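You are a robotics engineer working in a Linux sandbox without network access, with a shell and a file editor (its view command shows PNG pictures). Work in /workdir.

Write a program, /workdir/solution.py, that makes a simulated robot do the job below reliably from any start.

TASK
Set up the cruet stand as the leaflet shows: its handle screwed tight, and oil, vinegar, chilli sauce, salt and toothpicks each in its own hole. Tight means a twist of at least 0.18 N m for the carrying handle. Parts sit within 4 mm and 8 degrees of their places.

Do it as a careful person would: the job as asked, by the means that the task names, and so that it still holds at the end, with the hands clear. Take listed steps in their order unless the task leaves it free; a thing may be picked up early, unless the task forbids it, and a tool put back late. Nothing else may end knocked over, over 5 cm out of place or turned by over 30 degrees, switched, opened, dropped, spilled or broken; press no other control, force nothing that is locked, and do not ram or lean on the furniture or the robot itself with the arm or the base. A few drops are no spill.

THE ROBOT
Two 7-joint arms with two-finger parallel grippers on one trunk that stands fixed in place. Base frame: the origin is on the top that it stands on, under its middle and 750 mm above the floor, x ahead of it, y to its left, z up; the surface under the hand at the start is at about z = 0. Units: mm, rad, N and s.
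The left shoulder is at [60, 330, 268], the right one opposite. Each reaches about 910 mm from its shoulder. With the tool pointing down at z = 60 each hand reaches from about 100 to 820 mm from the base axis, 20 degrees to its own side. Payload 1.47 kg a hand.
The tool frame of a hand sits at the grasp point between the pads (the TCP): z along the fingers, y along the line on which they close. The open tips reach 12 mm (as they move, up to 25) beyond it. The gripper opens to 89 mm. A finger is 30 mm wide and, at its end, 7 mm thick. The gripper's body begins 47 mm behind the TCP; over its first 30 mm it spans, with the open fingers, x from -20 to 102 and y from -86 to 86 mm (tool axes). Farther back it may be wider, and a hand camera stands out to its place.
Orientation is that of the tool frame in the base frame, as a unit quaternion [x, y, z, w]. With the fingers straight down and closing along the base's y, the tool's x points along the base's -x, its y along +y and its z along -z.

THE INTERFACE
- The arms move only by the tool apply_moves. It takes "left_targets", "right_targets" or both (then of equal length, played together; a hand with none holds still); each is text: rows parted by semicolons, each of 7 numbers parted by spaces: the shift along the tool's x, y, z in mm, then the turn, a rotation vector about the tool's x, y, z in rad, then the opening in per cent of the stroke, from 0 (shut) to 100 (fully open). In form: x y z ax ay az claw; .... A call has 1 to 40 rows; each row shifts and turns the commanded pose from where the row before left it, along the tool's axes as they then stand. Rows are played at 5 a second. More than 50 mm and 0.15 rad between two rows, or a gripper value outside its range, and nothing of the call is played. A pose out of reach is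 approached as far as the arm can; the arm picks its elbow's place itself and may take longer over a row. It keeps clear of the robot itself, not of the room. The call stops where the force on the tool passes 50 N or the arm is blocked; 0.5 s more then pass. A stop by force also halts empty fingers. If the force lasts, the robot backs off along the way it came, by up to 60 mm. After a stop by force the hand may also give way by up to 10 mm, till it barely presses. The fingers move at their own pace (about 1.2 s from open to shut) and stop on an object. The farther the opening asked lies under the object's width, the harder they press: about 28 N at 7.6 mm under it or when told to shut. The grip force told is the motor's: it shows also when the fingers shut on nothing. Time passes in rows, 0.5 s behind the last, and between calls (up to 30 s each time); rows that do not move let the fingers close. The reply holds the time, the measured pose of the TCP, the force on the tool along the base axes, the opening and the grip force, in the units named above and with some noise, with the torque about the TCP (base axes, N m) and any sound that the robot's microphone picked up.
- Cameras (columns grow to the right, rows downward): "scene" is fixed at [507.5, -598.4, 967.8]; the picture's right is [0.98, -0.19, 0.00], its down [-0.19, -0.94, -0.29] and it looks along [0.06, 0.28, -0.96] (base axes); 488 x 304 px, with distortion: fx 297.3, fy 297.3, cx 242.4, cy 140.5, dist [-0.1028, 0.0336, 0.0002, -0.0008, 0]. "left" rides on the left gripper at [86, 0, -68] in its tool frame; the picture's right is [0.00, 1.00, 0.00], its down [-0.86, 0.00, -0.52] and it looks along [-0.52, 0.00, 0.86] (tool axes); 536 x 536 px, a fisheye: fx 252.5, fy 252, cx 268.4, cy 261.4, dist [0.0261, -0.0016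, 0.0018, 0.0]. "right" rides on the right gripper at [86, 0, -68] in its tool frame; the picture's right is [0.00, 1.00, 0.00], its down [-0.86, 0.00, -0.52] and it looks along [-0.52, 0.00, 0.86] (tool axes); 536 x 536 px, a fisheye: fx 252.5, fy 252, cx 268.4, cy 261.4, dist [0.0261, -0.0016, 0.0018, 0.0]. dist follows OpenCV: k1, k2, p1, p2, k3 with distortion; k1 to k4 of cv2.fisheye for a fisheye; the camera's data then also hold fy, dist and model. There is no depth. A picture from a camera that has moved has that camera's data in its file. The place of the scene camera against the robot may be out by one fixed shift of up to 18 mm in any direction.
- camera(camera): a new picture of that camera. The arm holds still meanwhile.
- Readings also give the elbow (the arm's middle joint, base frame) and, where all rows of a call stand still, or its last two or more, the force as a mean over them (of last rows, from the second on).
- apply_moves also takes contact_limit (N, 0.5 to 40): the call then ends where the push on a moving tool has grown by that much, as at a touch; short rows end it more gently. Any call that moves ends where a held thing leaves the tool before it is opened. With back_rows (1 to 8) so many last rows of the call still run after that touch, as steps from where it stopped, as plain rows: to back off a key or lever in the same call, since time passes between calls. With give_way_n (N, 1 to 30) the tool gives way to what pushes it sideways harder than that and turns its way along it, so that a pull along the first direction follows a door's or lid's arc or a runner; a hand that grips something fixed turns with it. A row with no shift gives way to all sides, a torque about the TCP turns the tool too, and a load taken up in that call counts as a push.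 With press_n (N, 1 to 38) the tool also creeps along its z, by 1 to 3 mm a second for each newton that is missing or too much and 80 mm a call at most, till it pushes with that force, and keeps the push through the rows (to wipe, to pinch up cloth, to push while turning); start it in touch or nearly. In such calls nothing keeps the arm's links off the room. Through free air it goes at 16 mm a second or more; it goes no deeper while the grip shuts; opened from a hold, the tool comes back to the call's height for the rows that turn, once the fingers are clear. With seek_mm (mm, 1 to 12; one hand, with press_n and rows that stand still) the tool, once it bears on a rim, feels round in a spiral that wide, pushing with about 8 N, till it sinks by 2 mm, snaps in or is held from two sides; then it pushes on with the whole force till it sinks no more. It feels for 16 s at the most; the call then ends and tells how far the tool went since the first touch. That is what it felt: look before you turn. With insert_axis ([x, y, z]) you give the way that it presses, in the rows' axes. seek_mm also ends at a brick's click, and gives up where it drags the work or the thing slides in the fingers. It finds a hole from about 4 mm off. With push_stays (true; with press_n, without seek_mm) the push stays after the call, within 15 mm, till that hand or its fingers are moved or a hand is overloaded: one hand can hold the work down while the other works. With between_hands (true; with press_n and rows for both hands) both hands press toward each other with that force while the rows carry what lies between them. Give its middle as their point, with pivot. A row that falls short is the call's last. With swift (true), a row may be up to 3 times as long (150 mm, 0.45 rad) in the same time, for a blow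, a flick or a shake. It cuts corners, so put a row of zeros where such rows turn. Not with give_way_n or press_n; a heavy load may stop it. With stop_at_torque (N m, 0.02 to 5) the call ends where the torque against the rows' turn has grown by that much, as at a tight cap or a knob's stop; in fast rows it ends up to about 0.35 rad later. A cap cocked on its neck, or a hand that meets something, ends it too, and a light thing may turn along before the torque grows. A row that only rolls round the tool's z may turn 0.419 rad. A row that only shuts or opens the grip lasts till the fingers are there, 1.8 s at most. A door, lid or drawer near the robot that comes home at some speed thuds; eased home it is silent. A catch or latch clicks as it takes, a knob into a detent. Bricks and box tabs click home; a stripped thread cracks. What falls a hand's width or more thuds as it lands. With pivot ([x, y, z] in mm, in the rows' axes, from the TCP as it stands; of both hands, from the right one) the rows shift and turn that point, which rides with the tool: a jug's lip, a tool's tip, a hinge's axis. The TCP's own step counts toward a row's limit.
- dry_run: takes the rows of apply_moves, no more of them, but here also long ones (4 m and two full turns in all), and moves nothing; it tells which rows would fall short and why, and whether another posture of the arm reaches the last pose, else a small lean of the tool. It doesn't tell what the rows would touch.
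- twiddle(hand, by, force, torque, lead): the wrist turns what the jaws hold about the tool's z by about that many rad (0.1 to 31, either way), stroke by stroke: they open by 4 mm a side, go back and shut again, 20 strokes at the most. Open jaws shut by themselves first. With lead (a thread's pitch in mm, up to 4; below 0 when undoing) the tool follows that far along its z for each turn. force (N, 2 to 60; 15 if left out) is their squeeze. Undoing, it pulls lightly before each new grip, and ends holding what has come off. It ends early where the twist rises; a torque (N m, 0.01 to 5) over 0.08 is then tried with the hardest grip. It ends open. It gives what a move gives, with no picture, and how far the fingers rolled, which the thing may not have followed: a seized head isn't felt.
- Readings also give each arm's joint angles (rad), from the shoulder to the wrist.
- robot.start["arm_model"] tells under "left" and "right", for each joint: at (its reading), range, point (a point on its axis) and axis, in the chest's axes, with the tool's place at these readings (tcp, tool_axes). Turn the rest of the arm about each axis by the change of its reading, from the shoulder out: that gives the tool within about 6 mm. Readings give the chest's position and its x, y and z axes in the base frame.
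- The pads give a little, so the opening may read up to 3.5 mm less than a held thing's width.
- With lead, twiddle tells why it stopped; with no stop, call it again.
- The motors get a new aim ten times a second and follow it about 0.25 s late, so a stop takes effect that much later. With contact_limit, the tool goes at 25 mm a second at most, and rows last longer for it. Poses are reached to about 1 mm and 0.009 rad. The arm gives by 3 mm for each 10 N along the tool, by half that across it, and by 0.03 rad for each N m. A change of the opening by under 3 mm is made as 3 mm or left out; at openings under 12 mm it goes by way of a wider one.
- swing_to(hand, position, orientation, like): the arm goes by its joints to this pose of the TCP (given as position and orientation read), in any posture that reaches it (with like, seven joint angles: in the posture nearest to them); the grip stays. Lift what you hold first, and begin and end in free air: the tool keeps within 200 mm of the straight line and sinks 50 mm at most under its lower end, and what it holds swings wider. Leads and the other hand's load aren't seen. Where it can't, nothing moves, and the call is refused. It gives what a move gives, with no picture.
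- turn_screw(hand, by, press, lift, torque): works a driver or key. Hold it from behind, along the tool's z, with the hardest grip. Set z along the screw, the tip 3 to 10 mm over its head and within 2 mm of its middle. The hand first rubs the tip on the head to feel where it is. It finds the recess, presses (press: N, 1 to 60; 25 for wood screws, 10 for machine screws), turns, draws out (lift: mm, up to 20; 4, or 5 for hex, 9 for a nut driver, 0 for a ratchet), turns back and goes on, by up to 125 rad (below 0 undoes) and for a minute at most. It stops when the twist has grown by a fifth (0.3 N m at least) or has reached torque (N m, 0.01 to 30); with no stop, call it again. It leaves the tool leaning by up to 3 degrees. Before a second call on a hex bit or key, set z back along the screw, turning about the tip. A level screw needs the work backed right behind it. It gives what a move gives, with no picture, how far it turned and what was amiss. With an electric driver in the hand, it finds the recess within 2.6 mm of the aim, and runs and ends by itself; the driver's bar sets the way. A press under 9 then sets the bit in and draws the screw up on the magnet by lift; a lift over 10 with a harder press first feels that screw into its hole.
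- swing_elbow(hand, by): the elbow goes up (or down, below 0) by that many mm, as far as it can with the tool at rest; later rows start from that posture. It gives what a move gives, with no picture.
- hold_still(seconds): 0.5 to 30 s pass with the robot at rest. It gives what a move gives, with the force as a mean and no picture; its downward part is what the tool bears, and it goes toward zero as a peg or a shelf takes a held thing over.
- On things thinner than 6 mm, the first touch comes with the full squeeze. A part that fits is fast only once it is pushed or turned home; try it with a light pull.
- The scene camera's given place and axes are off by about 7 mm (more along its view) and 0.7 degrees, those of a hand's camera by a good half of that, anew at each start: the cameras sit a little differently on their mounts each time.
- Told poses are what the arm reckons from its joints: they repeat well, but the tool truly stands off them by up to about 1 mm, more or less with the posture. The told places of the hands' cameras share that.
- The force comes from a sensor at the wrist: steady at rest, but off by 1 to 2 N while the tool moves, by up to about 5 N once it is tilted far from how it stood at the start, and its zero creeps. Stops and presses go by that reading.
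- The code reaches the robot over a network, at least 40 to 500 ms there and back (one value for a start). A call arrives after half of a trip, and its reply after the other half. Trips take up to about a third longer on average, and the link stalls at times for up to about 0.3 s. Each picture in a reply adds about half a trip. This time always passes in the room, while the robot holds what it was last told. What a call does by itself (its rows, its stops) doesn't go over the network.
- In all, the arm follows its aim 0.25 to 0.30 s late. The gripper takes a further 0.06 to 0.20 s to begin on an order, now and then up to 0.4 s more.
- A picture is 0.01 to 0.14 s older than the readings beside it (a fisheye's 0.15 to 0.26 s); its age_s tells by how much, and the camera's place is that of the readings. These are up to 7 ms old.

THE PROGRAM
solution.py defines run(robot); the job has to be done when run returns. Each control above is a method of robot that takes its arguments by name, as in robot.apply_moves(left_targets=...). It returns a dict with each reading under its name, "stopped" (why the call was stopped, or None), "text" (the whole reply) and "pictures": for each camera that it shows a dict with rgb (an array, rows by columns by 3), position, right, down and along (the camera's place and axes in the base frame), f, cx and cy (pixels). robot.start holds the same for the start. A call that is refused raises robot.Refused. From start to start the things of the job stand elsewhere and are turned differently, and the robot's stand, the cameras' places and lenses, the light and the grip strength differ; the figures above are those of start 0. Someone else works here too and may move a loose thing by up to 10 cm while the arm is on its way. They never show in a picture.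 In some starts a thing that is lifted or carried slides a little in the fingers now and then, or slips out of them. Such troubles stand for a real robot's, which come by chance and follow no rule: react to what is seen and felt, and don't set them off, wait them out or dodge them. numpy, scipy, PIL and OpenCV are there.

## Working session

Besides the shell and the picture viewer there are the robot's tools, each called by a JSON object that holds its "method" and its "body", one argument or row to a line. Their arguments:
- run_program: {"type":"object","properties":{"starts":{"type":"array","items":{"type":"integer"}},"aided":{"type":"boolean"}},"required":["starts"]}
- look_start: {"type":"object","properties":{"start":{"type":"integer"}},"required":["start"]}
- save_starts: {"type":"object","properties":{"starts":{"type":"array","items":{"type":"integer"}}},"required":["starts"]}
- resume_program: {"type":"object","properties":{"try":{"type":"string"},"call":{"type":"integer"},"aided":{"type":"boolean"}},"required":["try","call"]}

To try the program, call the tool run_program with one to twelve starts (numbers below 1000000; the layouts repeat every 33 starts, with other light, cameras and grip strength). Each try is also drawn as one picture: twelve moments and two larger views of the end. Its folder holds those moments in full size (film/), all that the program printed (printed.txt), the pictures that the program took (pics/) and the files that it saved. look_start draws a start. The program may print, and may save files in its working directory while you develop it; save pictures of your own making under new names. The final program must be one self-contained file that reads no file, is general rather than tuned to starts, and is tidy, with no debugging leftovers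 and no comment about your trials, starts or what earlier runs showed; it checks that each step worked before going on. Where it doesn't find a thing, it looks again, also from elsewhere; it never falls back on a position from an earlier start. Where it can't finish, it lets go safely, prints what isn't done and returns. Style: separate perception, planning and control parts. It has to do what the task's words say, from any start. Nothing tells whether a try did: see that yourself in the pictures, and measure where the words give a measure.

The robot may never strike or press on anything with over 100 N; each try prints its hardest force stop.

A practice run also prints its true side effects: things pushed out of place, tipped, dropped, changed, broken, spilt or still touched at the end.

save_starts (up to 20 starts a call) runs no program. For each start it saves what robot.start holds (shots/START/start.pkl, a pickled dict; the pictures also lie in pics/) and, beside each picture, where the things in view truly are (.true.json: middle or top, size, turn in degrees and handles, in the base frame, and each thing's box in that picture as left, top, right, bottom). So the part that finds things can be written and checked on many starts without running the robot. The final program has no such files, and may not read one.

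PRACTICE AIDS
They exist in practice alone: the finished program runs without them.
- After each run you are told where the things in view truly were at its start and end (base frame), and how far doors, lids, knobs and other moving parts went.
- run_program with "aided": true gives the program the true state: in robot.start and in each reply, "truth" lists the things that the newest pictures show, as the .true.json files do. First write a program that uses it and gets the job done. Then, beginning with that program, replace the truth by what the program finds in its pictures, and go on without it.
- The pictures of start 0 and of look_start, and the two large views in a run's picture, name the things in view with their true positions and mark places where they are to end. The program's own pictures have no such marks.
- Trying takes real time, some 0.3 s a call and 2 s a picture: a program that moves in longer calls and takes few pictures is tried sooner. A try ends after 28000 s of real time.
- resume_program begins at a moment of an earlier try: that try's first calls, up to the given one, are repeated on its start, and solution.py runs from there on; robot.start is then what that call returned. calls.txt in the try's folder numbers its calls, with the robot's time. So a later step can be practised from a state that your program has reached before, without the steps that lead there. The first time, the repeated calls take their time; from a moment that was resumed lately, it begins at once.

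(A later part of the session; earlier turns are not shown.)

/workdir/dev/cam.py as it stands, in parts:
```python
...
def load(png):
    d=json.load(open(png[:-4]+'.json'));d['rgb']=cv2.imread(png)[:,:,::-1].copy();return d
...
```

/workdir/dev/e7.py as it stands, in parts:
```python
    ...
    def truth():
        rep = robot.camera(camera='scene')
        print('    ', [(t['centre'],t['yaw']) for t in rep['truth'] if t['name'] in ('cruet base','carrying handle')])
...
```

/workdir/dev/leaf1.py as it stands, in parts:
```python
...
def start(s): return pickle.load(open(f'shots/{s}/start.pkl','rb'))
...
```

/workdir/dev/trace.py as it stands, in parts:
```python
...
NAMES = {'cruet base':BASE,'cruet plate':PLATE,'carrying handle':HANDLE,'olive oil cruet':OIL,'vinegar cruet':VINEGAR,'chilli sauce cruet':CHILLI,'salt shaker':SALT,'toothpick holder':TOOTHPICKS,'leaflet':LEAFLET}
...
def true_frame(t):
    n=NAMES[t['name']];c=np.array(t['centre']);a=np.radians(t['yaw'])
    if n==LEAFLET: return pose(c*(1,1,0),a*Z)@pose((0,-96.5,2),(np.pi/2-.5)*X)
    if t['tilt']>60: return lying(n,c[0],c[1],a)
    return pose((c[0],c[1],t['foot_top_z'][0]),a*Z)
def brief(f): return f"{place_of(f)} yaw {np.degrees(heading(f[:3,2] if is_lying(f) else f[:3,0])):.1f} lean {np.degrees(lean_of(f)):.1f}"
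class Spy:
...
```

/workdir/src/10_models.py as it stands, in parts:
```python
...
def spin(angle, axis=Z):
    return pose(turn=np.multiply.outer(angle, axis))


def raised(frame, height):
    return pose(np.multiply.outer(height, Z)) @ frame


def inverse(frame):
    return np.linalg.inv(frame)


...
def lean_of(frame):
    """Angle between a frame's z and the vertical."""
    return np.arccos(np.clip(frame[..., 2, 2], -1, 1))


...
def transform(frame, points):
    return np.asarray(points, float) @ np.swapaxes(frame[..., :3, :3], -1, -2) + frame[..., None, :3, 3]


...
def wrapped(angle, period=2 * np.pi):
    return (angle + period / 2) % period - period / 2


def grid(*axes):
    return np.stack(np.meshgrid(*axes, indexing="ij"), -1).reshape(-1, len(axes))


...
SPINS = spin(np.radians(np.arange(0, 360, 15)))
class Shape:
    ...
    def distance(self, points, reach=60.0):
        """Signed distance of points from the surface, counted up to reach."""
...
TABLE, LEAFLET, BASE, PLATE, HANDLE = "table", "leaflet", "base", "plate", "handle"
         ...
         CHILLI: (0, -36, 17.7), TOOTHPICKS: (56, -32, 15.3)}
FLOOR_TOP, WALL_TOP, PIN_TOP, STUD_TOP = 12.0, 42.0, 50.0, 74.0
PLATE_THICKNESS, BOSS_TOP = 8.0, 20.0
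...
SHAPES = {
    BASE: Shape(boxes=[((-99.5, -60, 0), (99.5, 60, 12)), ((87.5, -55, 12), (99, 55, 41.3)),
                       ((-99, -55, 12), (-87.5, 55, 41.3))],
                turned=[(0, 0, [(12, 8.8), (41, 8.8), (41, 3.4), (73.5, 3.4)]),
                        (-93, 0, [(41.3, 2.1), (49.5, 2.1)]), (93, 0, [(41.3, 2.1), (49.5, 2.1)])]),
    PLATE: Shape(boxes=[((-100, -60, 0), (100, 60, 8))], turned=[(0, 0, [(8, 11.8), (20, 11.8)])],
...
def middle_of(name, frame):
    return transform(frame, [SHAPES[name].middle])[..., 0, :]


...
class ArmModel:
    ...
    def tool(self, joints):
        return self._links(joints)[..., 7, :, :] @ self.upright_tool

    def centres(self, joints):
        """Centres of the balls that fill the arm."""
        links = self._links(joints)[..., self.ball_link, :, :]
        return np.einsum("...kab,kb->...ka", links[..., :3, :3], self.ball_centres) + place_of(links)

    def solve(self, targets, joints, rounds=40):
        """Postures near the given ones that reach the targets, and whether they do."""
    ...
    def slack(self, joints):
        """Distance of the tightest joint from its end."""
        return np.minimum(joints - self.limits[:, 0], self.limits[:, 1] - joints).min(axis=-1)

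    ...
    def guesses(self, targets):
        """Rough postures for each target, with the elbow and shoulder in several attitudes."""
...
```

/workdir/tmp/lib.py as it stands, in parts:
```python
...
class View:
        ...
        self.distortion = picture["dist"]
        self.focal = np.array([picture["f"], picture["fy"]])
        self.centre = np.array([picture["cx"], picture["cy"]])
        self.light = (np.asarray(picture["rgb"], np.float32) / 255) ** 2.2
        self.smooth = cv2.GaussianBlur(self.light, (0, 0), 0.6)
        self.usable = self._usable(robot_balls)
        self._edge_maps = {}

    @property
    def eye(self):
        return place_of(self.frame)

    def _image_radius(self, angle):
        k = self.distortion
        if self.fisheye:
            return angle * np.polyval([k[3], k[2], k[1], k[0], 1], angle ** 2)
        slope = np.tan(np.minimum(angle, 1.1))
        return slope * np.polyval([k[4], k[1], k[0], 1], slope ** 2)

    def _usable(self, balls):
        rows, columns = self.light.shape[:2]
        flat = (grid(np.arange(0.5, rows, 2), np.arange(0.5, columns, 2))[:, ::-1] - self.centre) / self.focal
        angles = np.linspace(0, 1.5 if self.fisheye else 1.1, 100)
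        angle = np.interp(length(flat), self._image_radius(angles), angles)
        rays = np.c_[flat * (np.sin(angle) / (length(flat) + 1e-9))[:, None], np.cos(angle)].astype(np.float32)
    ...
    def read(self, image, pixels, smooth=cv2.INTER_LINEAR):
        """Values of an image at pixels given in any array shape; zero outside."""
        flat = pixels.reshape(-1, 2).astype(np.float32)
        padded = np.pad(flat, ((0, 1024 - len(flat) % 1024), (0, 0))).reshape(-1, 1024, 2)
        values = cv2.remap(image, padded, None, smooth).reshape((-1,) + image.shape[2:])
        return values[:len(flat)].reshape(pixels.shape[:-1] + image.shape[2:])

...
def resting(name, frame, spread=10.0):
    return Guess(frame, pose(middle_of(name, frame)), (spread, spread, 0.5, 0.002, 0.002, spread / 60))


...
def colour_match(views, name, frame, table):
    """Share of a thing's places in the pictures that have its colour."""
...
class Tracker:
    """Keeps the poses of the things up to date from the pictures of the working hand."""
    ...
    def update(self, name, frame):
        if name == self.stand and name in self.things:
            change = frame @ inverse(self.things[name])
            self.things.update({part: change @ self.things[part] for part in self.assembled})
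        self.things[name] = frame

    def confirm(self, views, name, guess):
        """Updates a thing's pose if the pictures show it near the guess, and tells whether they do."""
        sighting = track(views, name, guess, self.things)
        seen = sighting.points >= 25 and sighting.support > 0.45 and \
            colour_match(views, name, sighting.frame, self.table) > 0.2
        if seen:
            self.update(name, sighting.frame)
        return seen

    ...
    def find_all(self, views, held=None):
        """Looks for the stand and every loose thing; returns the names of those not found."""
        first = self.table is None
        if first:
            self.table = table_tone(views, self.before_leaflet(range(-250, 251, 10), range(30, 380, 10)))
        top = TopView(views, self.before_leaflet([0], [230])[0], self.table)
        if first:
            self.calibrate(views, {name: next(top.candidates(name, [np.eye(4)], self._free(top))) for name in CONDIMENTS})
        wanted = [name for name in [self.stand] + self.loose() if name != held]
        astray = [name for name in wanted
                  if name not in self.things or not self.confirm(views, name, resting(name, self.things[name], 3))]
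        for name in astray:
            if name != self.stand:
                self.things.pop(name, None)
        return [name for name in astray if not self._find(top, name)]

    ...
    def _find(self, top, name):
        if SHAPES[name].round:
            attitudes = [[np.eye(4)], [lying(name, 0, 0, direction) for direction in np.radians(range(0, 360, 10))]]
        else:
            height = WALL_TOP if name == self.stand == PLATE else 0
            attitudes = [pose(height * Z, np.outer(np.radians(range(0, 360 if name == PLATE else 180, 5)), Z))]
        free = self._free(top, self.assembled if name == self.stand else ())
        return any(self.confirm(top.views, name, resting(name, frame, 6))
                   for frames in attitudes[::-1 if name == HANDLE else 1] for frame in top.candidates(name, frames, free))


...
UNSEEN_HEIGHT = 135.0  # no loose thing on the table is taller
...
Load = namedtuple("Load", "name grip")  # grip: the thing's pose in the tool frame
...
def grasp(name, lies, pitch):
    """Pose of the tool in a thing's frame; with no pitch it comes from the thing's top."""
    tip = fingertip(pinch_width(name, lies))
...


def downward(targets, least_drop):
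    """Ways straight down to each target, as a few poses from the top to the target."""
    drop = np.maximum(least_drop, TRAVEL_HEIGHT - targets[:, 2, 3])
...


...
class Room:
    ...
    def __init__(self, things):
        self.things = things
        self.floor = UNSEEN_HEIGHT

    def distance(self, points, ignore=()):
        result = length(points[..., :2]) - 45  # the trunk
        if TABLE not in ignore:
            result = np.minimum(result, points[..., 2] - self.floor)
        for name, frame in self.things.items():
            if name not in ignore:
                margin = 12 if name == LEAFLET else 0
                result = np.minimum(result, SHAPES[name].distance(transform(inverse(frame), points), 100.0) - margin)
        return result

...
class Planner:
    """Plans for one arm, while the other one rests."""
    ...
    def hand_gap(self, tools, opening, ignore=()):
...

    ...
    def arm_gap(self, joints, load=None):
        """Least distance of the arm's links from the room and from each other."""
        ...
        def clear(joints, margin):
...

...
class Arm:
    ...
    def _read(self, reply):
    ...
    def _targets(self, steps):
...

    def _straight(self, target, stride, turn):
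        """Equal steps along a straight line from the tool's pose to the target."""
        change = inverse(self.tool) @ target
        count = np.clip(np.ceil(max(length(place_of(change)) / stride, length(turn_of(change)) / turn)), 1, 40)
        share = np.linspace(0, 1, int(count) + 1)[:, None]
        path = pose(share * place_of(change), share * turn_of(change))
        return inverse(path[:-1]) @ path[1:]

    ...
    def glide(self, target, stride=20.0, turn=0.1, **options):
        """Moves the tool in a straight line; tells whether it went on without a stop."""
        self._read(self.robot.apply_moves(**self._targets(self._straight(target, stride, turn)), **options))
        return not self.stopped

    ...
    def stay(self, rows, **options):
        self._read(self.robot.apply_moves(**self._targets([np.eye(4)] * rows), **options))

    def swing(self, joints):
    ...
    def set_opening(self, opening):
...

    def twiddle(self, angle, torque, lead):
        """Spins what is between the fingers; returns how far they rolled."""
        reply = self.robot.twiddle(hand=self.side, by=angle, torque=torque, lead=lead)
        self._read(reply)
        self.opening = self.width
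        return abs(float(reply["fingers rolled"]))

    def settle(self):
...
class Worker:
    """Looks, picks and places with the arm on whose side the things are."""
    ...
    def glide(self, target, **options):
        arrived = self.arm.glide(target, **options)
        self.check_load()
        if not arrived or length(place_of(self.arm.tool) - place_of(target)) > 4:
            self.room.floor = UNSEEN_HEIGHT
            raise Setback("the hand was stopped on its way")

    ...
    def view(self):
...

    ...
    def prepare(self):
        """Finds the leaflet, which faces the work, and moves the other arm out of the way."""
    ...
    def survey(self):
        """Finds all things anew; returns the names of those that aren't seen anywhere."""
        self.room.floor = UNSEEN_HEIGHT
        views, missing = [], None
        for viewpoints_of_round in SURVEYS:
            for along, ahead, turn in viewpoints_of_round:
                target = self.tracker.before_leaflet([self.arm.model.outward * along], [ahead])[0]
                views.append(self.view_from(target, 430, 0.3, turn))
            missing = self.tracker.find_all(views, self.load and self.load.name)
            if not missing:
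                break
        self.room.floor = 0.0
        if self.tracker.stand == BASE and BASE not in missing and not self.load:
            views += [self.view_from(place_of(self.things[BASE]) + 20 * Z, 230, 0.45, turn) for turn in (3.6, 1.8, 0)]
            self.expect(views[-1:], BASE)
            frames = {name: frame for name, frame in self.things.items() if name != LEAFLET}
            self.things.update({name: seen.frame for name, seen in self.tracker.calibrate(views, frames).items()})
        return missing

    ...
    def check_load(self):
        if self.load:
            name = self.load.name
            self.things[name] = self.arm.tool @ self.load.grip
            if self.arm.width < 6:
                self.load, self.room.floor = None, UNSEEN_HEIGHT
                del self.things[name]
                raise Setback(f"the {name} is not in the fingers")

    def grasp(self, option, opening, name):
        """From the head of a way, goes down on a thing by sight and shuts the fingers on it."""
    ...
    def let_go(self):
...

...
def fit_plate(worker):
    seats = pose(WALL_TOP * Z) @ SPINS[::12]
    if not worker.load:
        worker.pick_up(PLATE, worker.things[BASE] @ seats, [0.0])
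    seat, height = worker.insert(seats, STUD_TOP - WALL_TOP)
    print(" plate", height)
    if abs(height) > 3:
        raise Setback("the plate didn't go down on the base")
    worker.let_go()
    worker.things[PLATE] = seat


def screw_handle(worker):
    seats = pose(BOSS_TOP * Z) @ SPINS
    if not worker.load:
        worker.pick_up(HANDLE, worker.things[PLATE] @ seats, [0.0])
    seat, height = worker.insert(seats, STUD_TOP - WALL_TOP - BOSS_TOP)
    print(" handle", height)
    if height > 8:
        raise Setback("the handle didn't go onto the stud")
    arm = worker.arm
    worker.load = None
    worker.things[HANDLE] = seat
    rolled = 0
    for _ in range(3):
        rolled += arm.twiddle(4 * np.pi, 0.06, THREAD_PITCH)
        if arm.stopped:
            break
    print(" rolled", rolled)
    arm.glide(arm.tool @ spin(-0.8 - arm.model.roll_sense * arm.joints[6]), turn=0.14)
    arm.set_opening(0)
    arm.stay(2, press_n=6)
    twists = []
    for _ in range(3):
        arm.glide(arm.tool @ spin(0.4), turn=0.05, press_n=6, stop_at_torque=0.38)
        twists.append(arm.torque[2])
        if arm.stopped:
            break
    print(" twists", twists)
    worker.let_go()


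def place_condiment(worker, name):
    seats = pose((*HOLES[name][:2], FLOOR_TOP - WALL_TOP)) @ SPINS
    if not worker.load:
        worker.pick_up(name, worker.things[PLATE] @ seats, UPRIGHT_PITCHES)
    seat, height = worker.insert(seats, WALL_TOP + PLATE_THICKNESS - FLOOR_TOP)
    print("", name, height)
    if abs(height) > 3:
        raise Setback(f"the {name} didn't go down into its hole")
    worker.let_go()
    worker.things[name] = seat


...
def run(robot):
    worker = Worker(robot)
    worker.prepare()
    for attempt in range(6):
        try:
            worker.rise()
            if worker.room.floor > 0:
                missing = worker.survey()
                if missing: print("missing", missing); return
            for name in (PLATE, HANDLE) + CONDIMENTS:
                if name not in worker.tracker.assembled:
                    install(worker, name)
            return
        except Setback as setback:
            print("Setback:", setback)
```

```bash
cd /workdir && sed -n '/== pick_up plate/,$p' runs/019_start53/log.txt | cut -c1-220 | head -60; echo; tail -30 runs/019_start54/log.txt | cut -c1-200
```

```text
 == pick_up plate
 transfers 1.0s [(7.5, 0, 54), (7.5, 0, 54)]
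 route 0.0s 1
  #30 80s swing  p [448.6, 372.6, 221.8] w 88.8/0 F [-0.1, 0.2, 0.1] Tz 0.0 dq 0.02 q [ 0.8 -0.4 -0.8  2.3 -0.3  1.1 -2.3]  
  #31 81s swing  p [555.8, 339.4, 240.1] w 88.8/0 F [0.4, 0.3, -0.1] Tz 0.01 dq 0.02 q [ 0.7  0.1 -0.7  1.9  0.   1.2 -2.1]  
  #32 83s swing  p [658.0, 263.8, 179.9] w 88.8/0 F [0.1, 0.2, 0.1] Tz 0.01 dq 0.04 q [ 0.6  0.6 -0.6  1.5  0.4  1.2 -1.8]  
 == grasp plate
  #34 85s apply  p [657.6, 263.8, 179.7] w 54.0/0 F [-0.2, 0.1, 0.3] Tz 0.0  
 fit12 plate: [657.7 264.3   0. ] yaw -7.8 lean 0.2 moved [-0.2  0.4 -0.6] sup 0.89/353 err [-0.3  1.3  0. ] truetilt 0
  #37 93s apply {'contact_limit': 8} p [657.8, 264.4, 80.5] w 54.0/0 F [0.1, 0.1, 0.2] Tz 0.01  
 fit14 plate: [657.2 264.8  -0. ] yaw -7.7 lean 0.1 moved [-0.5  0.6 -0.1] sup 0.92/328 err [-0.8  1.8 -0. ] truetilt 0
  #40 97s apply {'contact_limit': 6} p [657.1, 264.8, 34.5] w 54.0/0 F [0.1, 0.1, 0.2] Tz 0.0  
  #41 99s apply  p [657.0, 264.9, 34.6] w 24.0/28 F [-0.6, 0.1, 1.1] Tz 0.02  
  #42 102s apply  p [656.8, 263.5, 179.0] w 24.0/27 F [-0.1, 0.2, -1.0] Tz 0.0  
 fit17 plate: [656.5 263.5 144.7] yaw -7.7 lean 0.3 moved [-0.4 -0.1  0.4] sup 0.91/290 err [-0.5  1.5  0.7] truetilt 0
 == insert
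 == carry
 route 0.0s 1
  #45 106s swing  p [560.1, 327.2, 253.3] w 24.0/28 F [0.2, -0.1, -0.7] Tz 0.0 dq 0.02 q [ 0.7  0.1 -0.7  1.9 -0.   1.2 -1.8]  
  #46 108s swing  p [458.1, 362.2, 242.3] w 24.0/28 F [0.0, 0.2, -0.9] Tz 0.0 dq 0.04 q [ 0.8 -0.3 -0.8  2.2 -0.3  1.2 -1.8]  
  #47 109s swing  p [374.3, 341.5, 179.8] w 24.0/28 F [0.2, 0.2, -0.8] Tz 0.01 dq 0.03 q [ 1.  -0.8 -0.9  2.6 -0.7  1.2 -1.7]  
 fit19 plate: [374.3 341.7 146.1] yaw -38.8 lean 0.3 moved [0.4 0.4 0.1] sup 0.92/288 err [-0.7  0.7  0.1] truetilt 0
     colour 0.20
 fit23 salt: [498.  470.8   0.8] yaw 2.9 lean 0.3 moved [-0.8  0.7  0. ] sup 0.39/31 err [-1.   0.6  0.8] truetilt 0
  #51 115s apply {'contact_limit': 6} p [373.9, 340.9, 117.1] w 24.0/28 F [-0.3, 0.2, -0.9] Tz 0.01  
 fit24 plate: [374.  341.5  82.2] yaw -38.8 lean 0.2 moved [-0.2  0.  -0.2] sup 0.94/290 err [-0.   0.4  0.2] truetilt 0
     colour 0.20
Setback: the plate has shifted too far in the fingers
  #54 120s apply {'contact_limit': 10} p [374.3, 341.3, 189.0] w 24.0/28 F [0.1, 0.1, -1.0] Tz 0.0  
 == insert
 == carry
 route 0.0s 1
  #55 122s swing  p [373.9, 340.9, 180.3] w 24.0/28 F [0.4, 0.0, -0.9] Tz 0.0 dq 0.04 q [ 1.  -0.8 -0.9  2.6 -0.7  1.2 -1.7]  
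 fit25 plate: [374.2 341.3 146.2] yaw -38.8 lean 0.2 moved [-0.1 -0.3  0. ] sup 0.91/290 err [-0.8  0.3  0.2] truetilt 0
     colour 0.21
  #59 127s apply {'contact_limit': 6} p [373.8, 340.8, 115.8] w 24.0/28 F [-0.1, 0.0, -0.8] Tz 0.0  
 fit30 plate: [373.4 341.1  82.2] yaw -38.9 lean 0.4 moved [ 0.1  0.2 -0.1] sup 0.90/290 err [-0.5  0.1  0.2] truetilt 0
     colour 0.17
Setback: the plate has shifted too far in the fingers
  #62 133s apply {'contact_limit': 10} p [373.6, 340.7, 189.4] w 24.0/28 F [0.1, 0.3, -1.0] Tz 0.0  
 == insert
 == carry
 route 0.0s 1
  #63 134s swing  p [373.7, 341.0, 179.6] w 24.0/28 F [0.1, 0.1, -0.7] Tz 0.01 dq 0.03 q [ 1.  -0.8 -0.9  2.6 -0.7  1.2 -1.7]  
 fit31 plate: [373.8 341.5 145.8] yaw -38.8 lean 0.1 moved [-0.2  0.2 -0. ] sup 0.91/288 err [-0.2  0.5 -0.2] truetilt 0
     colour 0.21
 fit35 salt: [498.  471.    0.8] yaw 2.9 lean 0.3 moved [-0.8  0.9  0. ] sup 0.50/28 err [-1.   0.8  0.8] truetilt 0
  #67 139s apply {'contact_limit': 6} p [374.3, 340.9, 116.5] w 24.0/28 F [0.1, 0.2, -0.5] Tz 0.01  
 fit36 plate: [374.1 341.2  82.6] yaw -38.8 lean 0.1 moved [-0.2 -0.1 -0.1] sup 0.93/290 err [-0.9  0.2  0.6] truetilt 0
     colour 0.16
Setback: the plate has shifted too far in the fingers
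  #70 145s apply {'contact_limit': 10} p [374.9, 341.2, 189.1] w 24.0/28 F [-0.2, 0.2, -1.1] Tz 0.0  
 == insert
 == carry
 route 0.0s 1
  #71 146s swing  p [374.4, 341.4, 180.1] w 24.0/28 F [-0.1, 0.2, -0.7] Tz 0.0 dq 0.04 q [ 1.  -0.8 -0.9  2.6 -0.7  1.2 -1.7]  
 fit37 plate: [374.7 341.9 146.2] yaw -38.9 lean 0.2 moved [0.3 0.1 0. ] sup 0.90/288 err [-0.3 -0.2  0.2] truetilt 0
     colour 0.22
 fit41 salt: [498.3 471.2   0.8] yaw 2.9 lean 0.3 moved [-0.5  1.1  0. ] sup 0.46/28 err [-0.7  1.   0.8] truetilt 0
  #75 151s apply {'contact_limit': 6} p [372.9, 340.2, 116.2] w 24.0/28 F [0.1, 0.0, -0.5] Tz 0.0  

 fit9 base: [ 397.7 -393.5    0. ] yaw 152.4 lean 0.1 moved [0.1 1.2 0.1] sup 0.85/238 err [ 0.7  2.5 -0.2] truetilt 0
 fit10 base: [ 397.4 -394.4   -0.1] yaw 152.4 lean 0.1 moved [-0.3 -0.9 -0.2] sup 0.74/2130 err [ 0.4  1.6 -0.4] truetilt 0
 fit10 plate: [ 205.6 -515.9   -0.9] yaw 79.1 lean 0.1 moved [-0.4 -0.1 -0.2] sup 0.92/2112 err [ 0.6  1.1 -0.9] truetilt 0
 fit10 oil: [ 597.5 -372.5    0.1] yaw 0.9 lean 0.0 moved [-0.1  0.1  0.3] sup 0.73/1217 err [ 0.5  1.4 -1.2] truetilt 0
 fit10 vinegar: [ 666.2 -294.4   -0.1] yaw 0.6 lean 0.0 moved [-0.   0.2 -0.1] sup 0.74/805 err [ 0.2  1.6 -1.4] truetilt 0
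 fit10 chilli sauce: [ 481.2 -277.4   -0. ] yaw -1.5 lean 0.1 moved [-0.4  0.1  0. ] sup 0.75/955 err [ 0.2  1.5 -1.3] truetilt 0
 fit10 toothpicks: [ 474.2 -544.7    0.2] yaw -0.3 lean 0.0 moved [-0.1 -0.1  0.2] sup 0.83/632 err [0.2 1.4 0.2] truetilt 0
 fit10 handle: [ 527.1 -524.8   13.9] yaw 22.8 lean 90.0 moved [-0.1 -0.   0.1] sup 0.72/900 err [-0.2  1.5 -0.1] truetilt 90
 fit10 salt: [ 501.  -161.2    0.5] yaw 2.0 lean 0.0 moved [-0.4  0.3  0.1] sup 0.81/802 err [-0.   1.7  0.5] truetilt 0
 mount [-1.1 -0.6 -0.2] [-0.1  0.1 -0. ] 2.9s
 == pick_up plate
 transfers 0.4s []
Setback: no clear way was found
  #31 62s apply {'contact_limit': 10} p [385.4, -392.2, 180.6] w 88.9/0 F [0.2, 0.0, -0.1] Tz -0.01  
 == pick_up plate
 transfers 0.2s []
Setback: no clear way was found
 == pick_up plate
 transfers 0.3s []
Setback: no clear way was found
 == pick_up plate
 transfers 0.2s []
Setback: no clear way was found
 == pick_up plate
 transfers 0.2s []
Setback: no clear way was found
 == pick_up plate
 transfers 0.2s []
Setback: no clear way was found
 FINAL {'base': ([397.0, -396.0, 37.0], 152.0, 0), 'plate': ([205.0, -517.0, 10.0], 79.0, 0), 'oil': ([597.0, -374.0, 63.0], 4.0, 0), 'vinegar': ([666.0, -296.0, 63.0], -56.0, 0), 'chilli sauce': ([48
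```

```bash
cd /workdir && cat dev/stub.py; cat dev/replay.py; ls shots | wc -l; ls shots/21; python3 -c "
import json,glob
print(open(glob.glob('shots/21/pics/*scene*true.json')[0]).read()[:900])"
```

```text
def find_things(views, things):
    return {n:true_frame(t) for n,t in TRUTH.items() if n!=LEAFLET}
import sys;sys.path[:0]=['/workdir/dev','/workdir/tmp']
import lib;from lib import *
import pickle,glob
np.set_printoptions(precision=2,suppress=True,linewidth=200)
def rundir(n): return glob.glob(f'/workdir/runs/{int(n):03d}_*')[0] if str(n).isdigit() else n
def vdata(run,n): return pickle.load(open(f'{rundir(run)}/view{n:03d}.pkl','rb'))
def view(run,n,mount=None):
    d=vdata(run,n);p=dict(d['pic']);p['rgb']=cv2.imdecode(p['rgb'],1);v=View(p,d['balls'],d['mount'] if mount is None else mount);v.rgb=p['rgb'];v.truth=d['truth'];return v
def fits(run): return pickle.load(open(f'{rundir(run)}/fits.pkl','rb'))
def overlay(v,things,names,z=2,g=.75):
    im=cv2.resize(np.uint8(255*(v.rgb[:,:,::-1]/255)**g),None,fx=z,fy=z,interpolation=cv2.INTER_CUBIC)
    for n in names:
        l,a=visible_outline(v,n,things)
        if not len(l): continue
        px,nn=edge_normals(v,transform(things[n],l),a@things[n][:3,:3].T);o=edge_offsets(v,px,nn,2)
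        for p,k in zip(px,o): cv2.circle(im,tuple(np.int32(((p+.5)*z-.5)*8)),10,(0,255,0) if abs(k)<1 else (255,0,255),-1,cv2.LINE_AA,3)
    return im
def show_fit(run,i,z=2):
    f=fits(run)[i];th=f['things']|{n:r[0] for n,r in f['res'].items()}
    return [overlay(view(run,n,vdata(run,n)['mount']@f['mount']),th,list(f['res']),z) for n in f['views']]
if __name__=='__main__':
    ims=[im for i in sys.argv[2:] for im in show_fit(sys.argv[1],int(i))]
    ims=[im[:860,40:-40] for im in ims]
    cv2.imwrite('tmp/m.png',np.hstack(ims))
40
pics
start.pkl
{"time_s": 0.0, "things": [{"name": "cruet base", "centre": [397.0, -396.0, 37.0], "size": [200.0, 120.0, 74.0], "yaw": 152.0, "tilt": 0, "foot_top_z": [0.0, 74.0], "box": [162, 129, 239, 173]}, {"name": "cruet plate", "centre": [205.0, -517.0, 10.0], "size": [200.0, 120.0, 20.0], "yaw": 79.0, "tilt": 0, "foot_top_z": [0.0, 20.0], "box": [120, 173, 170, 248]}, {"name": "olive oil cruet", "centre": [597.0, -374.0, 63.0], "size": [45.0, 45.0, 125.0], "yaw": 4.0, "tilt": 0, "foot_top_z": [0.0, 125.0], "box": [255, 99, 271, 136]}, {"name": "vinegar cruet", "centre": [666.0, -296.0, 63.0], "size": [45.0, 45.0, 125.0], "yaw": -56.0, "tilt": 0, "foot_top_z": [0.0, 125.0], "box": [266, 78, 281, 113]}, {"name": "chilli sauce cruet", "centre": [481.0, -279.0, 48.0], "size": [33.0, 33.0, 95.0], "yaw": -29.0, "tilt": 0, "foot_top_z": [0.0, 95.0], "box": [210, 96, 222, 123]}, {"name": "salt shaker", 
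```

```bash
cd /workdir && python3 - <<'EOF'
def sub(p,*pairs):
    s=open(p).read()
    for a,b in zip(pairs[::2],pairs[1::2]):
        assert a in s,(p,a)
        s=s.replace(a,b)
    open(p,'w').write(s)
sub('src/10_models.py','FLOOR_TOP, WALL_TOP, PIN_TOP, STUD_TOP = 12.0, 42.0, 50.0, 74.0','FLOOR_TOP, WALL_TOP, STUD_TOP = 14.0, 42.0, 74.0')
sub('src/30_planning.py','''        self.floor = UNSEEN_HEIGHT

''','''        self.surveyed = False  # until then, anything may stand anywhere on the table

''','points[..., 2] - self.floor)','points[..., 2] - (0 if self.surveyed else UNSEEN_HEIGHT))')
sub('src/24_detect.py','''        seen = sighting.points >= 25 and sighting.support > 0.45 and \\
            colour_match(views, name, sighting.frame, self.table) > 0.2
''','''        seen = sighting.points >= 25 and sighting.support > 0.45
        if seen and by_colour:
            seen = colour_match(views, name, sighting.frame, self.table) > 0.2
''','def confirm(self, views, name, guess):','def confirm(self, views, name, guess, by_colour=False):',
'resting(name, self.things[name], 3))]','resting(name, self.things[name], 3), True)]','resting(name, frame, 6))','resting(name, frame, 6), True)')
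sub('src/40_control.py','''    def twiddle(self, angle, torque, lead):
        """Spins what is between the fingers; returns how far they rolled."""
        reply = self.robot.twiddle(hand=self.side, by=angle, torque=torque, lead=lead)
        self._read(reply)
        self.opening = self.width
        return abs(float(reply["fingers rolled"]))
''','''    @property
    def roll(self):
        """Turn of the last joint about the tool's z."""
        return self.model.roll_sense * self.joints[6]

    def roll_by(self, angle, step, **options):
        count = int(np.ceil(abs(angle) / step)) or 1
        self._play([spin(angle / count)] * count, **options)
''','''        self._read(self.robot.apply_moves(**self._targets(self._straight(target, stride, turn)), **options))
''','''        self._play(self._straight(target, stride, turn), **options)
''','''        self._read(self.robot.apply_moves(**self._targets([np.eye(4)] * rows), **options))
''','''        self._play([np.eye(4)] * rows, **options)
''','''    def _straight(self''','''    def _play(self, steps, **options):
        self._read(self.robot.apply_moves(**self._targets(steps), **options))

    def _straight(self''')
s=open('src/45_worker.py').read()
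s=s.replace('self.room.floor = UNSEEN_HEIGHT','self.room.surveyed = False').replace('self.room.floor = 0.0','self.room.surveyed = True').replace('self.load, self.room.floor = None, UNSEEN_HEIGHT','self.load, self.room.surveyed = None, False')
open('src/45_worker.py','w').write(s)
s=open('src/50_job.py').read()
a=s.index('    rolled = 0'); b=s.index('    worker.let_go()\n\n\ndef place_c')
s=s[:a]+'''    rolled = 0
    for _ in range(12):
        arm.set_opening(40)
        arm.roll_by(-2.2 - arm.roll, 0.4)
        arm.set_opening(0)
        arm.stay(2, press_n=6)
        arm.roll_by(4.0, 0.25, press_n=6, stop_at_torque=0.15)
        rolled += arm.roll + 2.2
        if arm.stopped:
            twists = []
            for _ in range(2):
                arm.roll_by(0.35, 0.05, press_n=6, stop_at_torque=0.45)
                twists.append(arm.torque[2])
            print(" twists", twists, rolled)
            if np.mean(twists) > 0.19:
                break
'''+s[b:]
s=s.replace('worker.room.floor > 0','not worker.room.surveyed').replace('''    print("", name, height)
    if abs(height) > 3:''','''    print("", name, height)
    if abs(height) > 6:''')
s=s.replace('''    worker.let_go()


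def place_c''','''    worker.let_go()
    worker.tracker.assembled.append(HANDLE)
    worker.tracker.confirm([worker.view()], PLATE, resting(PLATE, worker.things[PLATE], 4))
    worker.tracker.assembled.remove(HANDLE)


def place_c''')
open('src/50_job.py','w').write(s)
EOF
cat > dev/sim.py <<'EOF'
"""Planning only: runs the job on true poses with a kinematic stand-in for the robot."""
import sys,json,glob,pickle,time;sys.path[:0]=['/workdir/dev','/workdir/tmp']
import lib;from lib import *
np.set_printoptions(precision=1,suppress=True,linewidth=200)
src=open('/workdir/dev/trace.py').read();exec(src[src.index('NAMES ='):src.index('def brief')])
class Robot:
    class Refused(Exception): pass
    def __init__(s,n):
        s.start=pickle.load(open(f'/workdir/shots/{n}/start.pkl','rb'));s.truth={}
        for f in glob.glob(f'/workdir/shots/{n}/pics/*true.json'):
            for t in json.load(open(f))['things']: s.truth[NAMES[t['name']]]=true_frame(t)
NOTES=[];W=[None]
def play(self,steps,**o):
    self.stopped=None
    if self.opening==0: self.width=24
    else: self.width=self.opening
    for st in steps:
        self.tool=self.tool@st
        q,ok=self.model.solve(self.tool[None],self.joints);self.joints=q[0]
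        if not ok[0] or self.model.slack(q[0])<0: NOTES.append(f'glide short {self.joints}')
    if o.get('stop_at_torque'): self.stopped='x';self.torque=np.array([0,0,.3])
def swing(self,q): self.joints=q.copy();self.tool=self.model.tool(q);return True
Arm._play=play;Arm.swing=swing;Arm.can_glide=lambda s,t:True;Arm.picture=lambda s:None;Arm.settle=lambda s:None
Arm.feel_down=lambda s,t:s.glide(raised(t,4))
Worker.view_of=lambda *a,**k:None
lib.find_leaflet=lambda v:W[0].truth[LEAFLET]
def confirm(self,views,name,guess,*a,**k): self.update(name,guess.frame);return True
Tracker.confirm=confirm;Tracker.is_gone=lambda *a:False;Tracker.calibrate=lambda *a:{}
Tracker.measure=lambda self,views,name,seat:seat
def find_all(self,views,held=None):
    for n,f in W[0].truth.items(): self.things.setdefault(n,f)
    return []
Tracker.find_all=find_all
_t=Planner.transfers
def transfers(self,name,*a):
    t=time.process_time();r=_t(self,name,*a)
    NOTES.append(f"{name[:3]} {r[0].cost:.0f}/{np.degrees(np.pi-lean_of(r[0].pick.way[0])):.0f}" if r else f'{name} NONE');return r
Planner.transfers=transfers
_r=Planner.route
def route(self,*a):
    r=_r(self,*a)
    if r is None: NOTES.append('noroute')
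    return r
Planner.route=route
def one(n):
    NOTES.clear();W[0]=Robot(n);t=time.time()
    lib.print=lambda *a:NOTES.append(' '.join(map(str,a))) if str(a[0])[:1] not in(' ','') else 0
    lib.run(W[0]);return f"{n} {time.time()-t:.0f}s "+'; '.join(NOTES)[:260]
if __name__=='__main__':
    import multiprocessing as mp
    with mp.Pool(2) as p:
        for r in p.imap(one,[int(a) for a in sys.argv[1:]] or range(33)): print(r,flush=True)
EOF
dev/build.sh dev/trace.py; OMP_NUM_THREADS=1 timeout 550 python3 dev/sim.py
```

```text
0 5s pla 13/0; handle NONE; Setback: no clear way was found; handle NONE; Setback: no clear way was found; handle NONE; Setback: no clear way was found; handle NONE; Setback: no clear way was found; handle NONE; Setback: no clear way was found; handle NONE; Setback
1 15s pla 7/0; han 22/20; han 4/0; oil 5/12; vin 3/0; too 7/12; sal 9/0; chi 8/12
2 18s pla 7/0; han 10/20; han 3/0; oil 4/0; vin 5/0; too 7/12; sal 9/12; chi 9/12
3 22s pla 16/0; han 11/45; han 5/0; oil 4/0; vin 6/0; too 20/0; sal 11/0; chi 18/12
4 18s pla 9/0; han 21/8; han 3/0; oil 4/0; vin 3/0; too 10/0; sal 8/0; chi 9/12
5 11s pla 14/0; han 7/20; han 3/0; oil 7/12; vin 4/0; too 8/12; sal 8/0; chi 10/12
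6 17s pla 8/0; han 11/8; han 3/0; oil 6/12; vin 6/0; too 7/12; sal 8/12; chi 10/24
7 198s noroute; noroute; noroute; pla 6/0; han 24/20; noroute; noroute; noroute; han 4/0; noroute; noroute; Setback: no clear way was found; han 4/0; noroute; noroute; Setback: no clear way was found; han 4/0; noroute; noroute; Setback: no clear way was found; han 4/
8 3s pla 23/0; handle NONE; Setback: no clear way was found; handle NONE; Setback: no clear way was found; handle NONE; Setback: no clear way was found; handle NONE; Setback: no clear way was found; handle NONE; Setback: no clear way was found; handle NONE; Setback
9 13s pla 7/0; han 4/45; han 4/0; oil 4/0; vin 7/24; too 11/0; sal 9/0; chi 10/12
10 16s pla 7/0; han 5/45; han 3/0; oil 5/12; vin 4/0; too 7/12; sal 8/0; chi 8/12
11 12s pla 9/0; han 3/45; han 4/0; oil 5/12; vin 11/12; too 9/24; sal 9/12; chi 11/36
12 174s noroute; pla 7/0; noroute; noroute; noroute; Setback: no clear way was found; pla 7/0; noroute; noroute; noroute; Setback: no clear way was found; pla 7/0; noroute; noroute; noroute; Setback: no clear way was found; pla 7/0; noroute; noroute; noroute; Setback:
13 11s pla 7/0; han 18/8; han 4/0; oil 6/0; vin 3/0; too 8/0; sal 10/0; chi 11/12
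14 13s pla 7/0; han 11/45; han 6/0; oil 4/0; vin 4/0; too 9/12; sal 8/0; chi 8/12
15 140s noroute; pla 7/0; noroute; noroute; Setback: no clear way was found; pla 7/0; noroute; noroute; Setback: no clear way was found; pla 7/0; noroute; noroute; Setback: no clear way was found; pla 7/0; noroute; noroute; Setback: no clear way was found; pla 7/0; no
16 10s pla 6/0; han 20/8; han 3/0; oil 4/0; vin 3/0; too 8/12; sal 9/0; chi 10/12
17 7s pla 11/0; han 4/45; han 3/0; oil 3/0; vin 3/0; too 7/12; sal 8/0; chi 7/12
18 13s pla 7/0; han 15/8; han 3/0; oil 4/0; vin 5/0; too 7/12; sal 10/12; chi 8/12
19 12s pla 9/0; han 4/45; han 3/0; oil 4/0; vin 4/0; too 8/0; sal 8/0; chi 7/12
20 4s pla 8/0; handle NONE; Setback: no clear way was found; handle NONE; Setback: no clear way was found; handle NONE; Setback: no clear way was found; handle NONE; Setback: no clear way was found; handle NONE; Setback: no clear way was found; handle NONE; Setback:
21 3s plate NONE; Setback: no clear way was found; plate NONE; Setback: no clear way was found; plate NONE; Setback: no clear way was found; plate NONE; Setback: no clear way was found; plate NONE; Setback: no clear way was found; plate NONE; Setback: no clear way w
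22 14s noroute; pla 8/0; han 5/45; han 3/0; oil 5/0; vin 7/12; too 8/12; sal 8/12; chi 7/12
23 16s pla 9/0; han 3/45; han 3/0; oil 7/24; vin 4/0; too 8/12; sal 8/0; chi 8/12
24 20s pla 9/0; han 17/20; han 4/0; oil 6/24; vin 3/0; too 8/0; sal 10/0; chi 13/12
25 3s plate NONE; Setback: no clear way was found; plate NONE; Setback: no clear way was found; plate NONE; Setback: no clear way was found; plate NONE; Setback: no clear way was found; plate NONE; Setback: no clear way was found; plate NONE; Setback: no clear way w
```

```bash
cd /workdir && cat > dev/maps.py <<'EOF'
import sys;sys.path[:0]=['/workdir/dev']
from sim import *
def draw(things,model=None,q=None,extra=(),S=.5,title=''):
    im=np.full((460,460,3),255,np.uint8);side=1 if things[LEAFLET][1,2]>0 else -1
    def px(p): return (int((side*p[1]+150)*S),int(460-(p[0]+120)*S))
    P=grid(np.arange(-100,800,3.),np.arange(-750,750,3.))
    for z,c in ((5,200),(30,150),(100,100),(180,50),(250,0)):
        for n,f in things.items():
            m=SHAPES[n].distance(transform(inverse(f),np.c_[P,np.full(len(P),z)]),10.)<(3 if n==LEAFLET else 0)
            for p in P[m]: cv2.circle(im,px(p),1,(c,c,255 if n==HANDLE else c),-1)
    for n,f in things.items():
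        cv2.putText(im,n[:3],px(middle_of(n,f)+[15,15,0]),0,.4,(200,0,0))
    cv2.circle(im,px((60,330*side)),25,(0,150,0));cv2.circle(im,px((60,330*side)),65,(0,200,0));cv2.circle(im,px((0,0)),22,(0,150,0))
    if q is not None:
        for c,r in zip(model.centres(q),model.ball_radii): cv2.circle(im,px(c),int(r*S),(0,120,255))
    for e in extra: cv2.circle(im,px(e),4,(255,0,255),-1)
    cv2.putText(im,title,(380,20),0,.6,(0,0,0));return im
if __name__=='__main__':
    ims=[draw(Robot(int(n)).truth,title=n) for n in sys.argv[1:]]
    while len(ims)%4: ims.append(ims[0]*0)
    cv2.imwrite('/workdir/tmp/m.png',np.vstack([np.hstack(ims[i:i+4]) for i in range(0,len(ims),4)]))
EOF
python3 dev/maps.py 21 25 0 8 20 7 12 15
```

```text
(no output)
```

View /workdir/tmp/m.png

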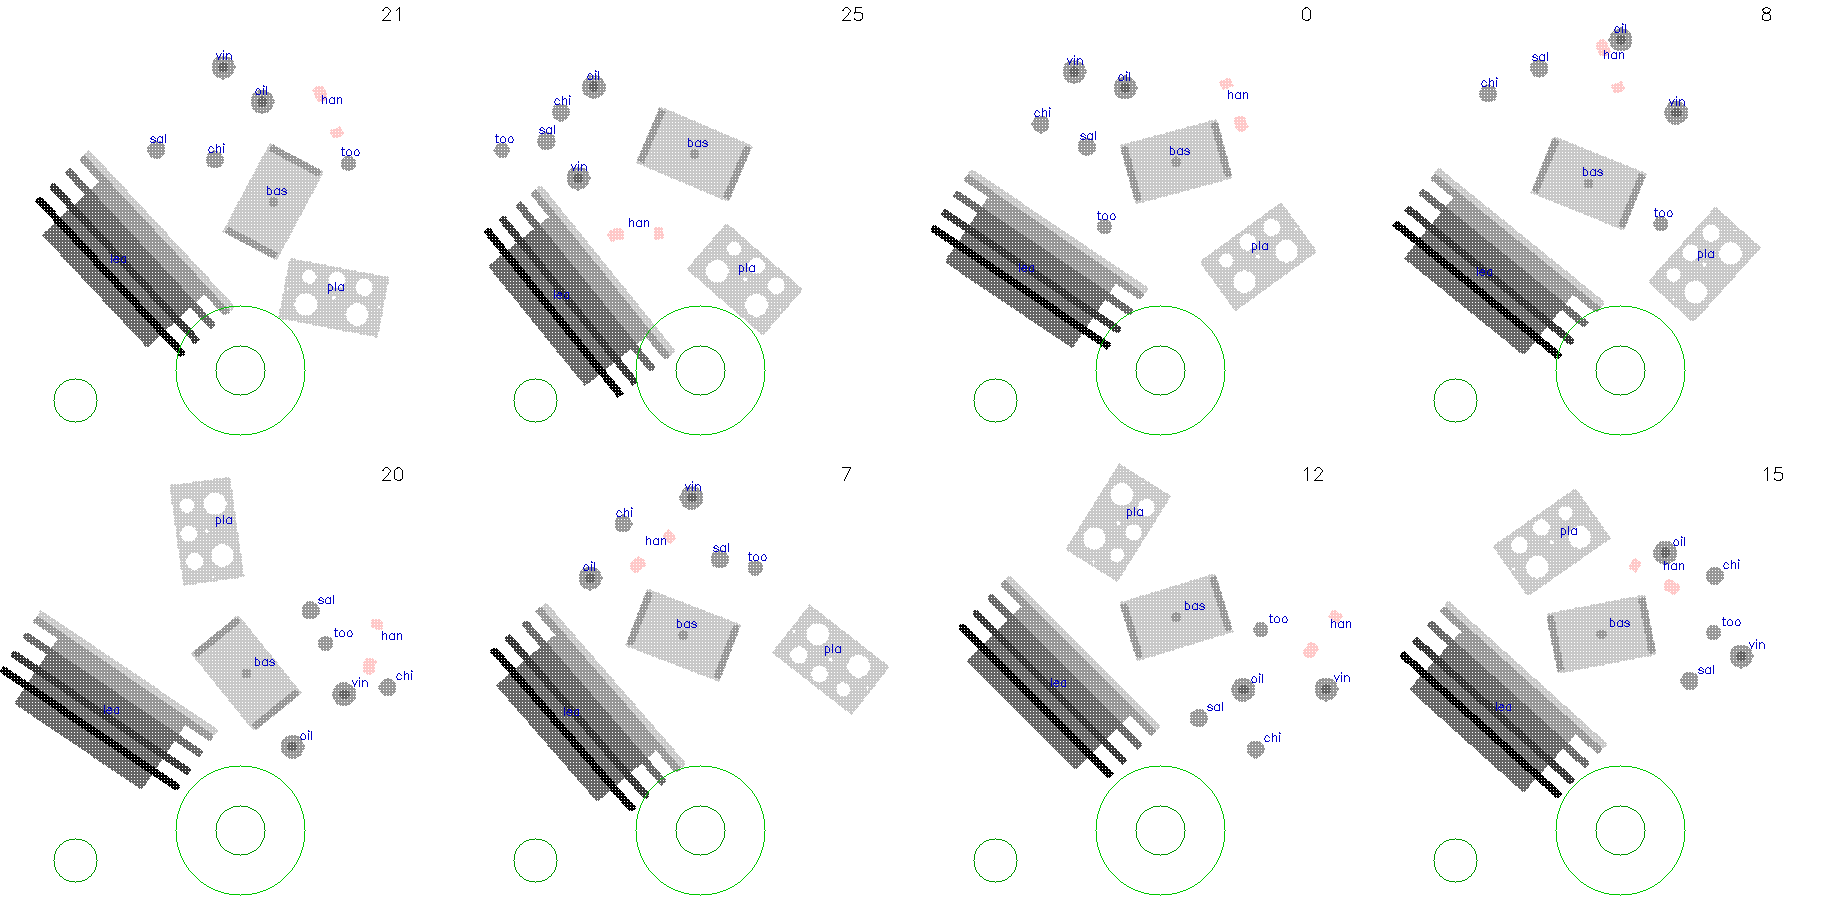

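```bash
cd /workdir && cat > dev/dbg1.py <<'EOF'
import sys;sys.path[:0]=['/workdir/dev']
from sim import *
def setup(n):
    W[0]=r=Robot(n);w=Worker(r);w.prepare();w.survey();return w
if __name__=='__main__':
  for n in (21,25):
    w=setup(n);P=w.planner;m=P.model;f=w.things[PLATE];print(n,w.arm.side,w.arm.joints)
    targets=f@SPINS@grasp(PLATE,False,0.);ways=downward(targets,70)
    print(P.hand_gap(ways,54,(PLATE,TABLE)).min(axis=1));print(P.hand_gap(ways,54).min(axis=1))
    picks=P.picks(PLATE,targets,54,w.arm.joints);print([(p.index,round(p.cost,1),p.joints) for p in picks[:5]])
    g=m.guesses(ways[:4,0]).reshape(-1,7);idx=np.repeat(np.arange(4),6)
    q,ok=m.solve(ways[idx,0],g);q=wrapped(q);load=Load(PLATE,inverse(targets[0])@f)
    for i in range(12): print(idx[i],ok[i],q[i],round(m.slack(q[i]),2),P.arm_gap(q[i]).round(),P.arm_gap(q[i],load).round())
EOF
python3 dev/dbg1.py
```

```text
21 right [ 1.1 -1.1 -1.1  2.6 -1.   1.4 -2.4]
[48. 48. 48. 48. 48. 48. 48. 48. 48. 48. 48. 48. 48. 48. 48. 48. 48. 48. 48. 48. 48. 48. 48. 48.]
[4.7 4.7 4.7 4.7 4.7 4.7 4.7 4.7 4.7 4.7 4.7 4.7 4.7 4.7 4.7 4.7 4.7 4.7 4.7 4.7 4.7 4.7 4.7 4.7]
[]
0 True [-0.5 -0.9 -0.4  2.8 -0.3  1.2  1.2] 0.32 -21.0 -21.0
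0 True [-0.1 -1.1 -0.7  2.8 -0.6  1.3  1.4] 0.35 -57.0 -57.0
0 True [-0.1 -1.1 -0.7  2.8 -0.6  1.4  1.5] 0.36 -59.0 -59.0
0 True [ 3.   1.1  2.5  2.8 -0.6  1.3  1.4] 0.06 -54.0 -54.0
0 True [ 3.1  1.1  2.4  2.8 -0.6  1.4  1.4] 0.0 -58.0 -58.0
0 True [-0.9 -0.8  0.   2.8  0.   1.1  0.9] 0.31 -11.0 -11.0
1 True [-0.5 -0.9 -0.4  2.8 -0.3  1.2  0.9] 0.32 -21.0 -21.0
1 True [-0.1 -1.1 -0.7  2.8 -0.6  1.3  1.2] 0.35 -57.0 -57.0
1 True [-0.1 -1.1 -0.7  2.8 -0.6  1.4  1.2] 0.36 -59.0 -59.0
1 True [ 3.   1.1  2.5  2.8 -0.6  1.3  1.1] 0.06 -54.0 -54.0
1 True [ 3.1  1.1  2.4  2.8 -0.6  1.4  1.2] 0.0 -58.0 -58.0
1 True [-0.9 -0.8  0.   2.8  0.   1.1  0.6] 0.31 -11.0 -11.0
25 right [-1.7  0.6  1.8  2.3 -0.6  1.  -2.6]
[48. 48. 48. 48. 48. 48. 48. 48. 48. 48. 48. 48. 48. 48. 48. 48. 48. 48. 48. 48. 48. 48. 48. 48.]
[4.7 4.7 4.7 4.7 4.7 4.7 4.7 4.7 4.7 4.7 4.7 4.7 4.7 4.7 4.7 4.7 4.7 4.7 4.7 4.7 4.7 4.7 4.7 4.7]
[]
0 True [-0.  -1.1 -0.4  2.9 -0.3  1.3  2.2] 0.25 -41.0 -41.0
0 True [ 0.3 -1.2 -0.6  2.9 -0.6  1.4  2.4] 0.27 -38.0 -38.0
0 True [ 0.3 -1.3 -0.6  2.9 -0.6  1.5  2.4] 0.28 -38.0 -38.0
0 True [-2.9  1.2  2.5  2.9 -0.6  1.4  2.4] 0.16 -38.0 -38.0
0 True [-2.8  1.2  2.5  2.9 -0.6  1.5  2.4] 0.21 -38.0 -38.0
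0 True [-0.5 -1.  -0.   2.9 -0.   1.2  1.8] 0.23 -18.0 -18.0
1 True [-0.  -1.1 -0.4  2.9 -0.3  1.3  1.9] 0.25 -41.0 -41.0
1 True [ 0.3 -1.2 -0.6  2.9 -0.6  1.4  2.2] 0.27 -38.0 -38.0
1 True [ 0.3 -1.3 -0.6  2.9 -0.6  1.5  2.2] 0.28 -38.0 -38.0
1 True [-2.9  1.2  2.5  2.9 -0.6  1.4  2.1] 0.16 -38.0 -38.0
1 True [-2.8  1.2  2.5  2.9 -0.6  1.5  2.2] 0.21 -38.0 -38.0
1 True [-0.5 -1.  -0.   2.9 -0.   1.2  1.6] 0.23 -18.0 -18.0
```

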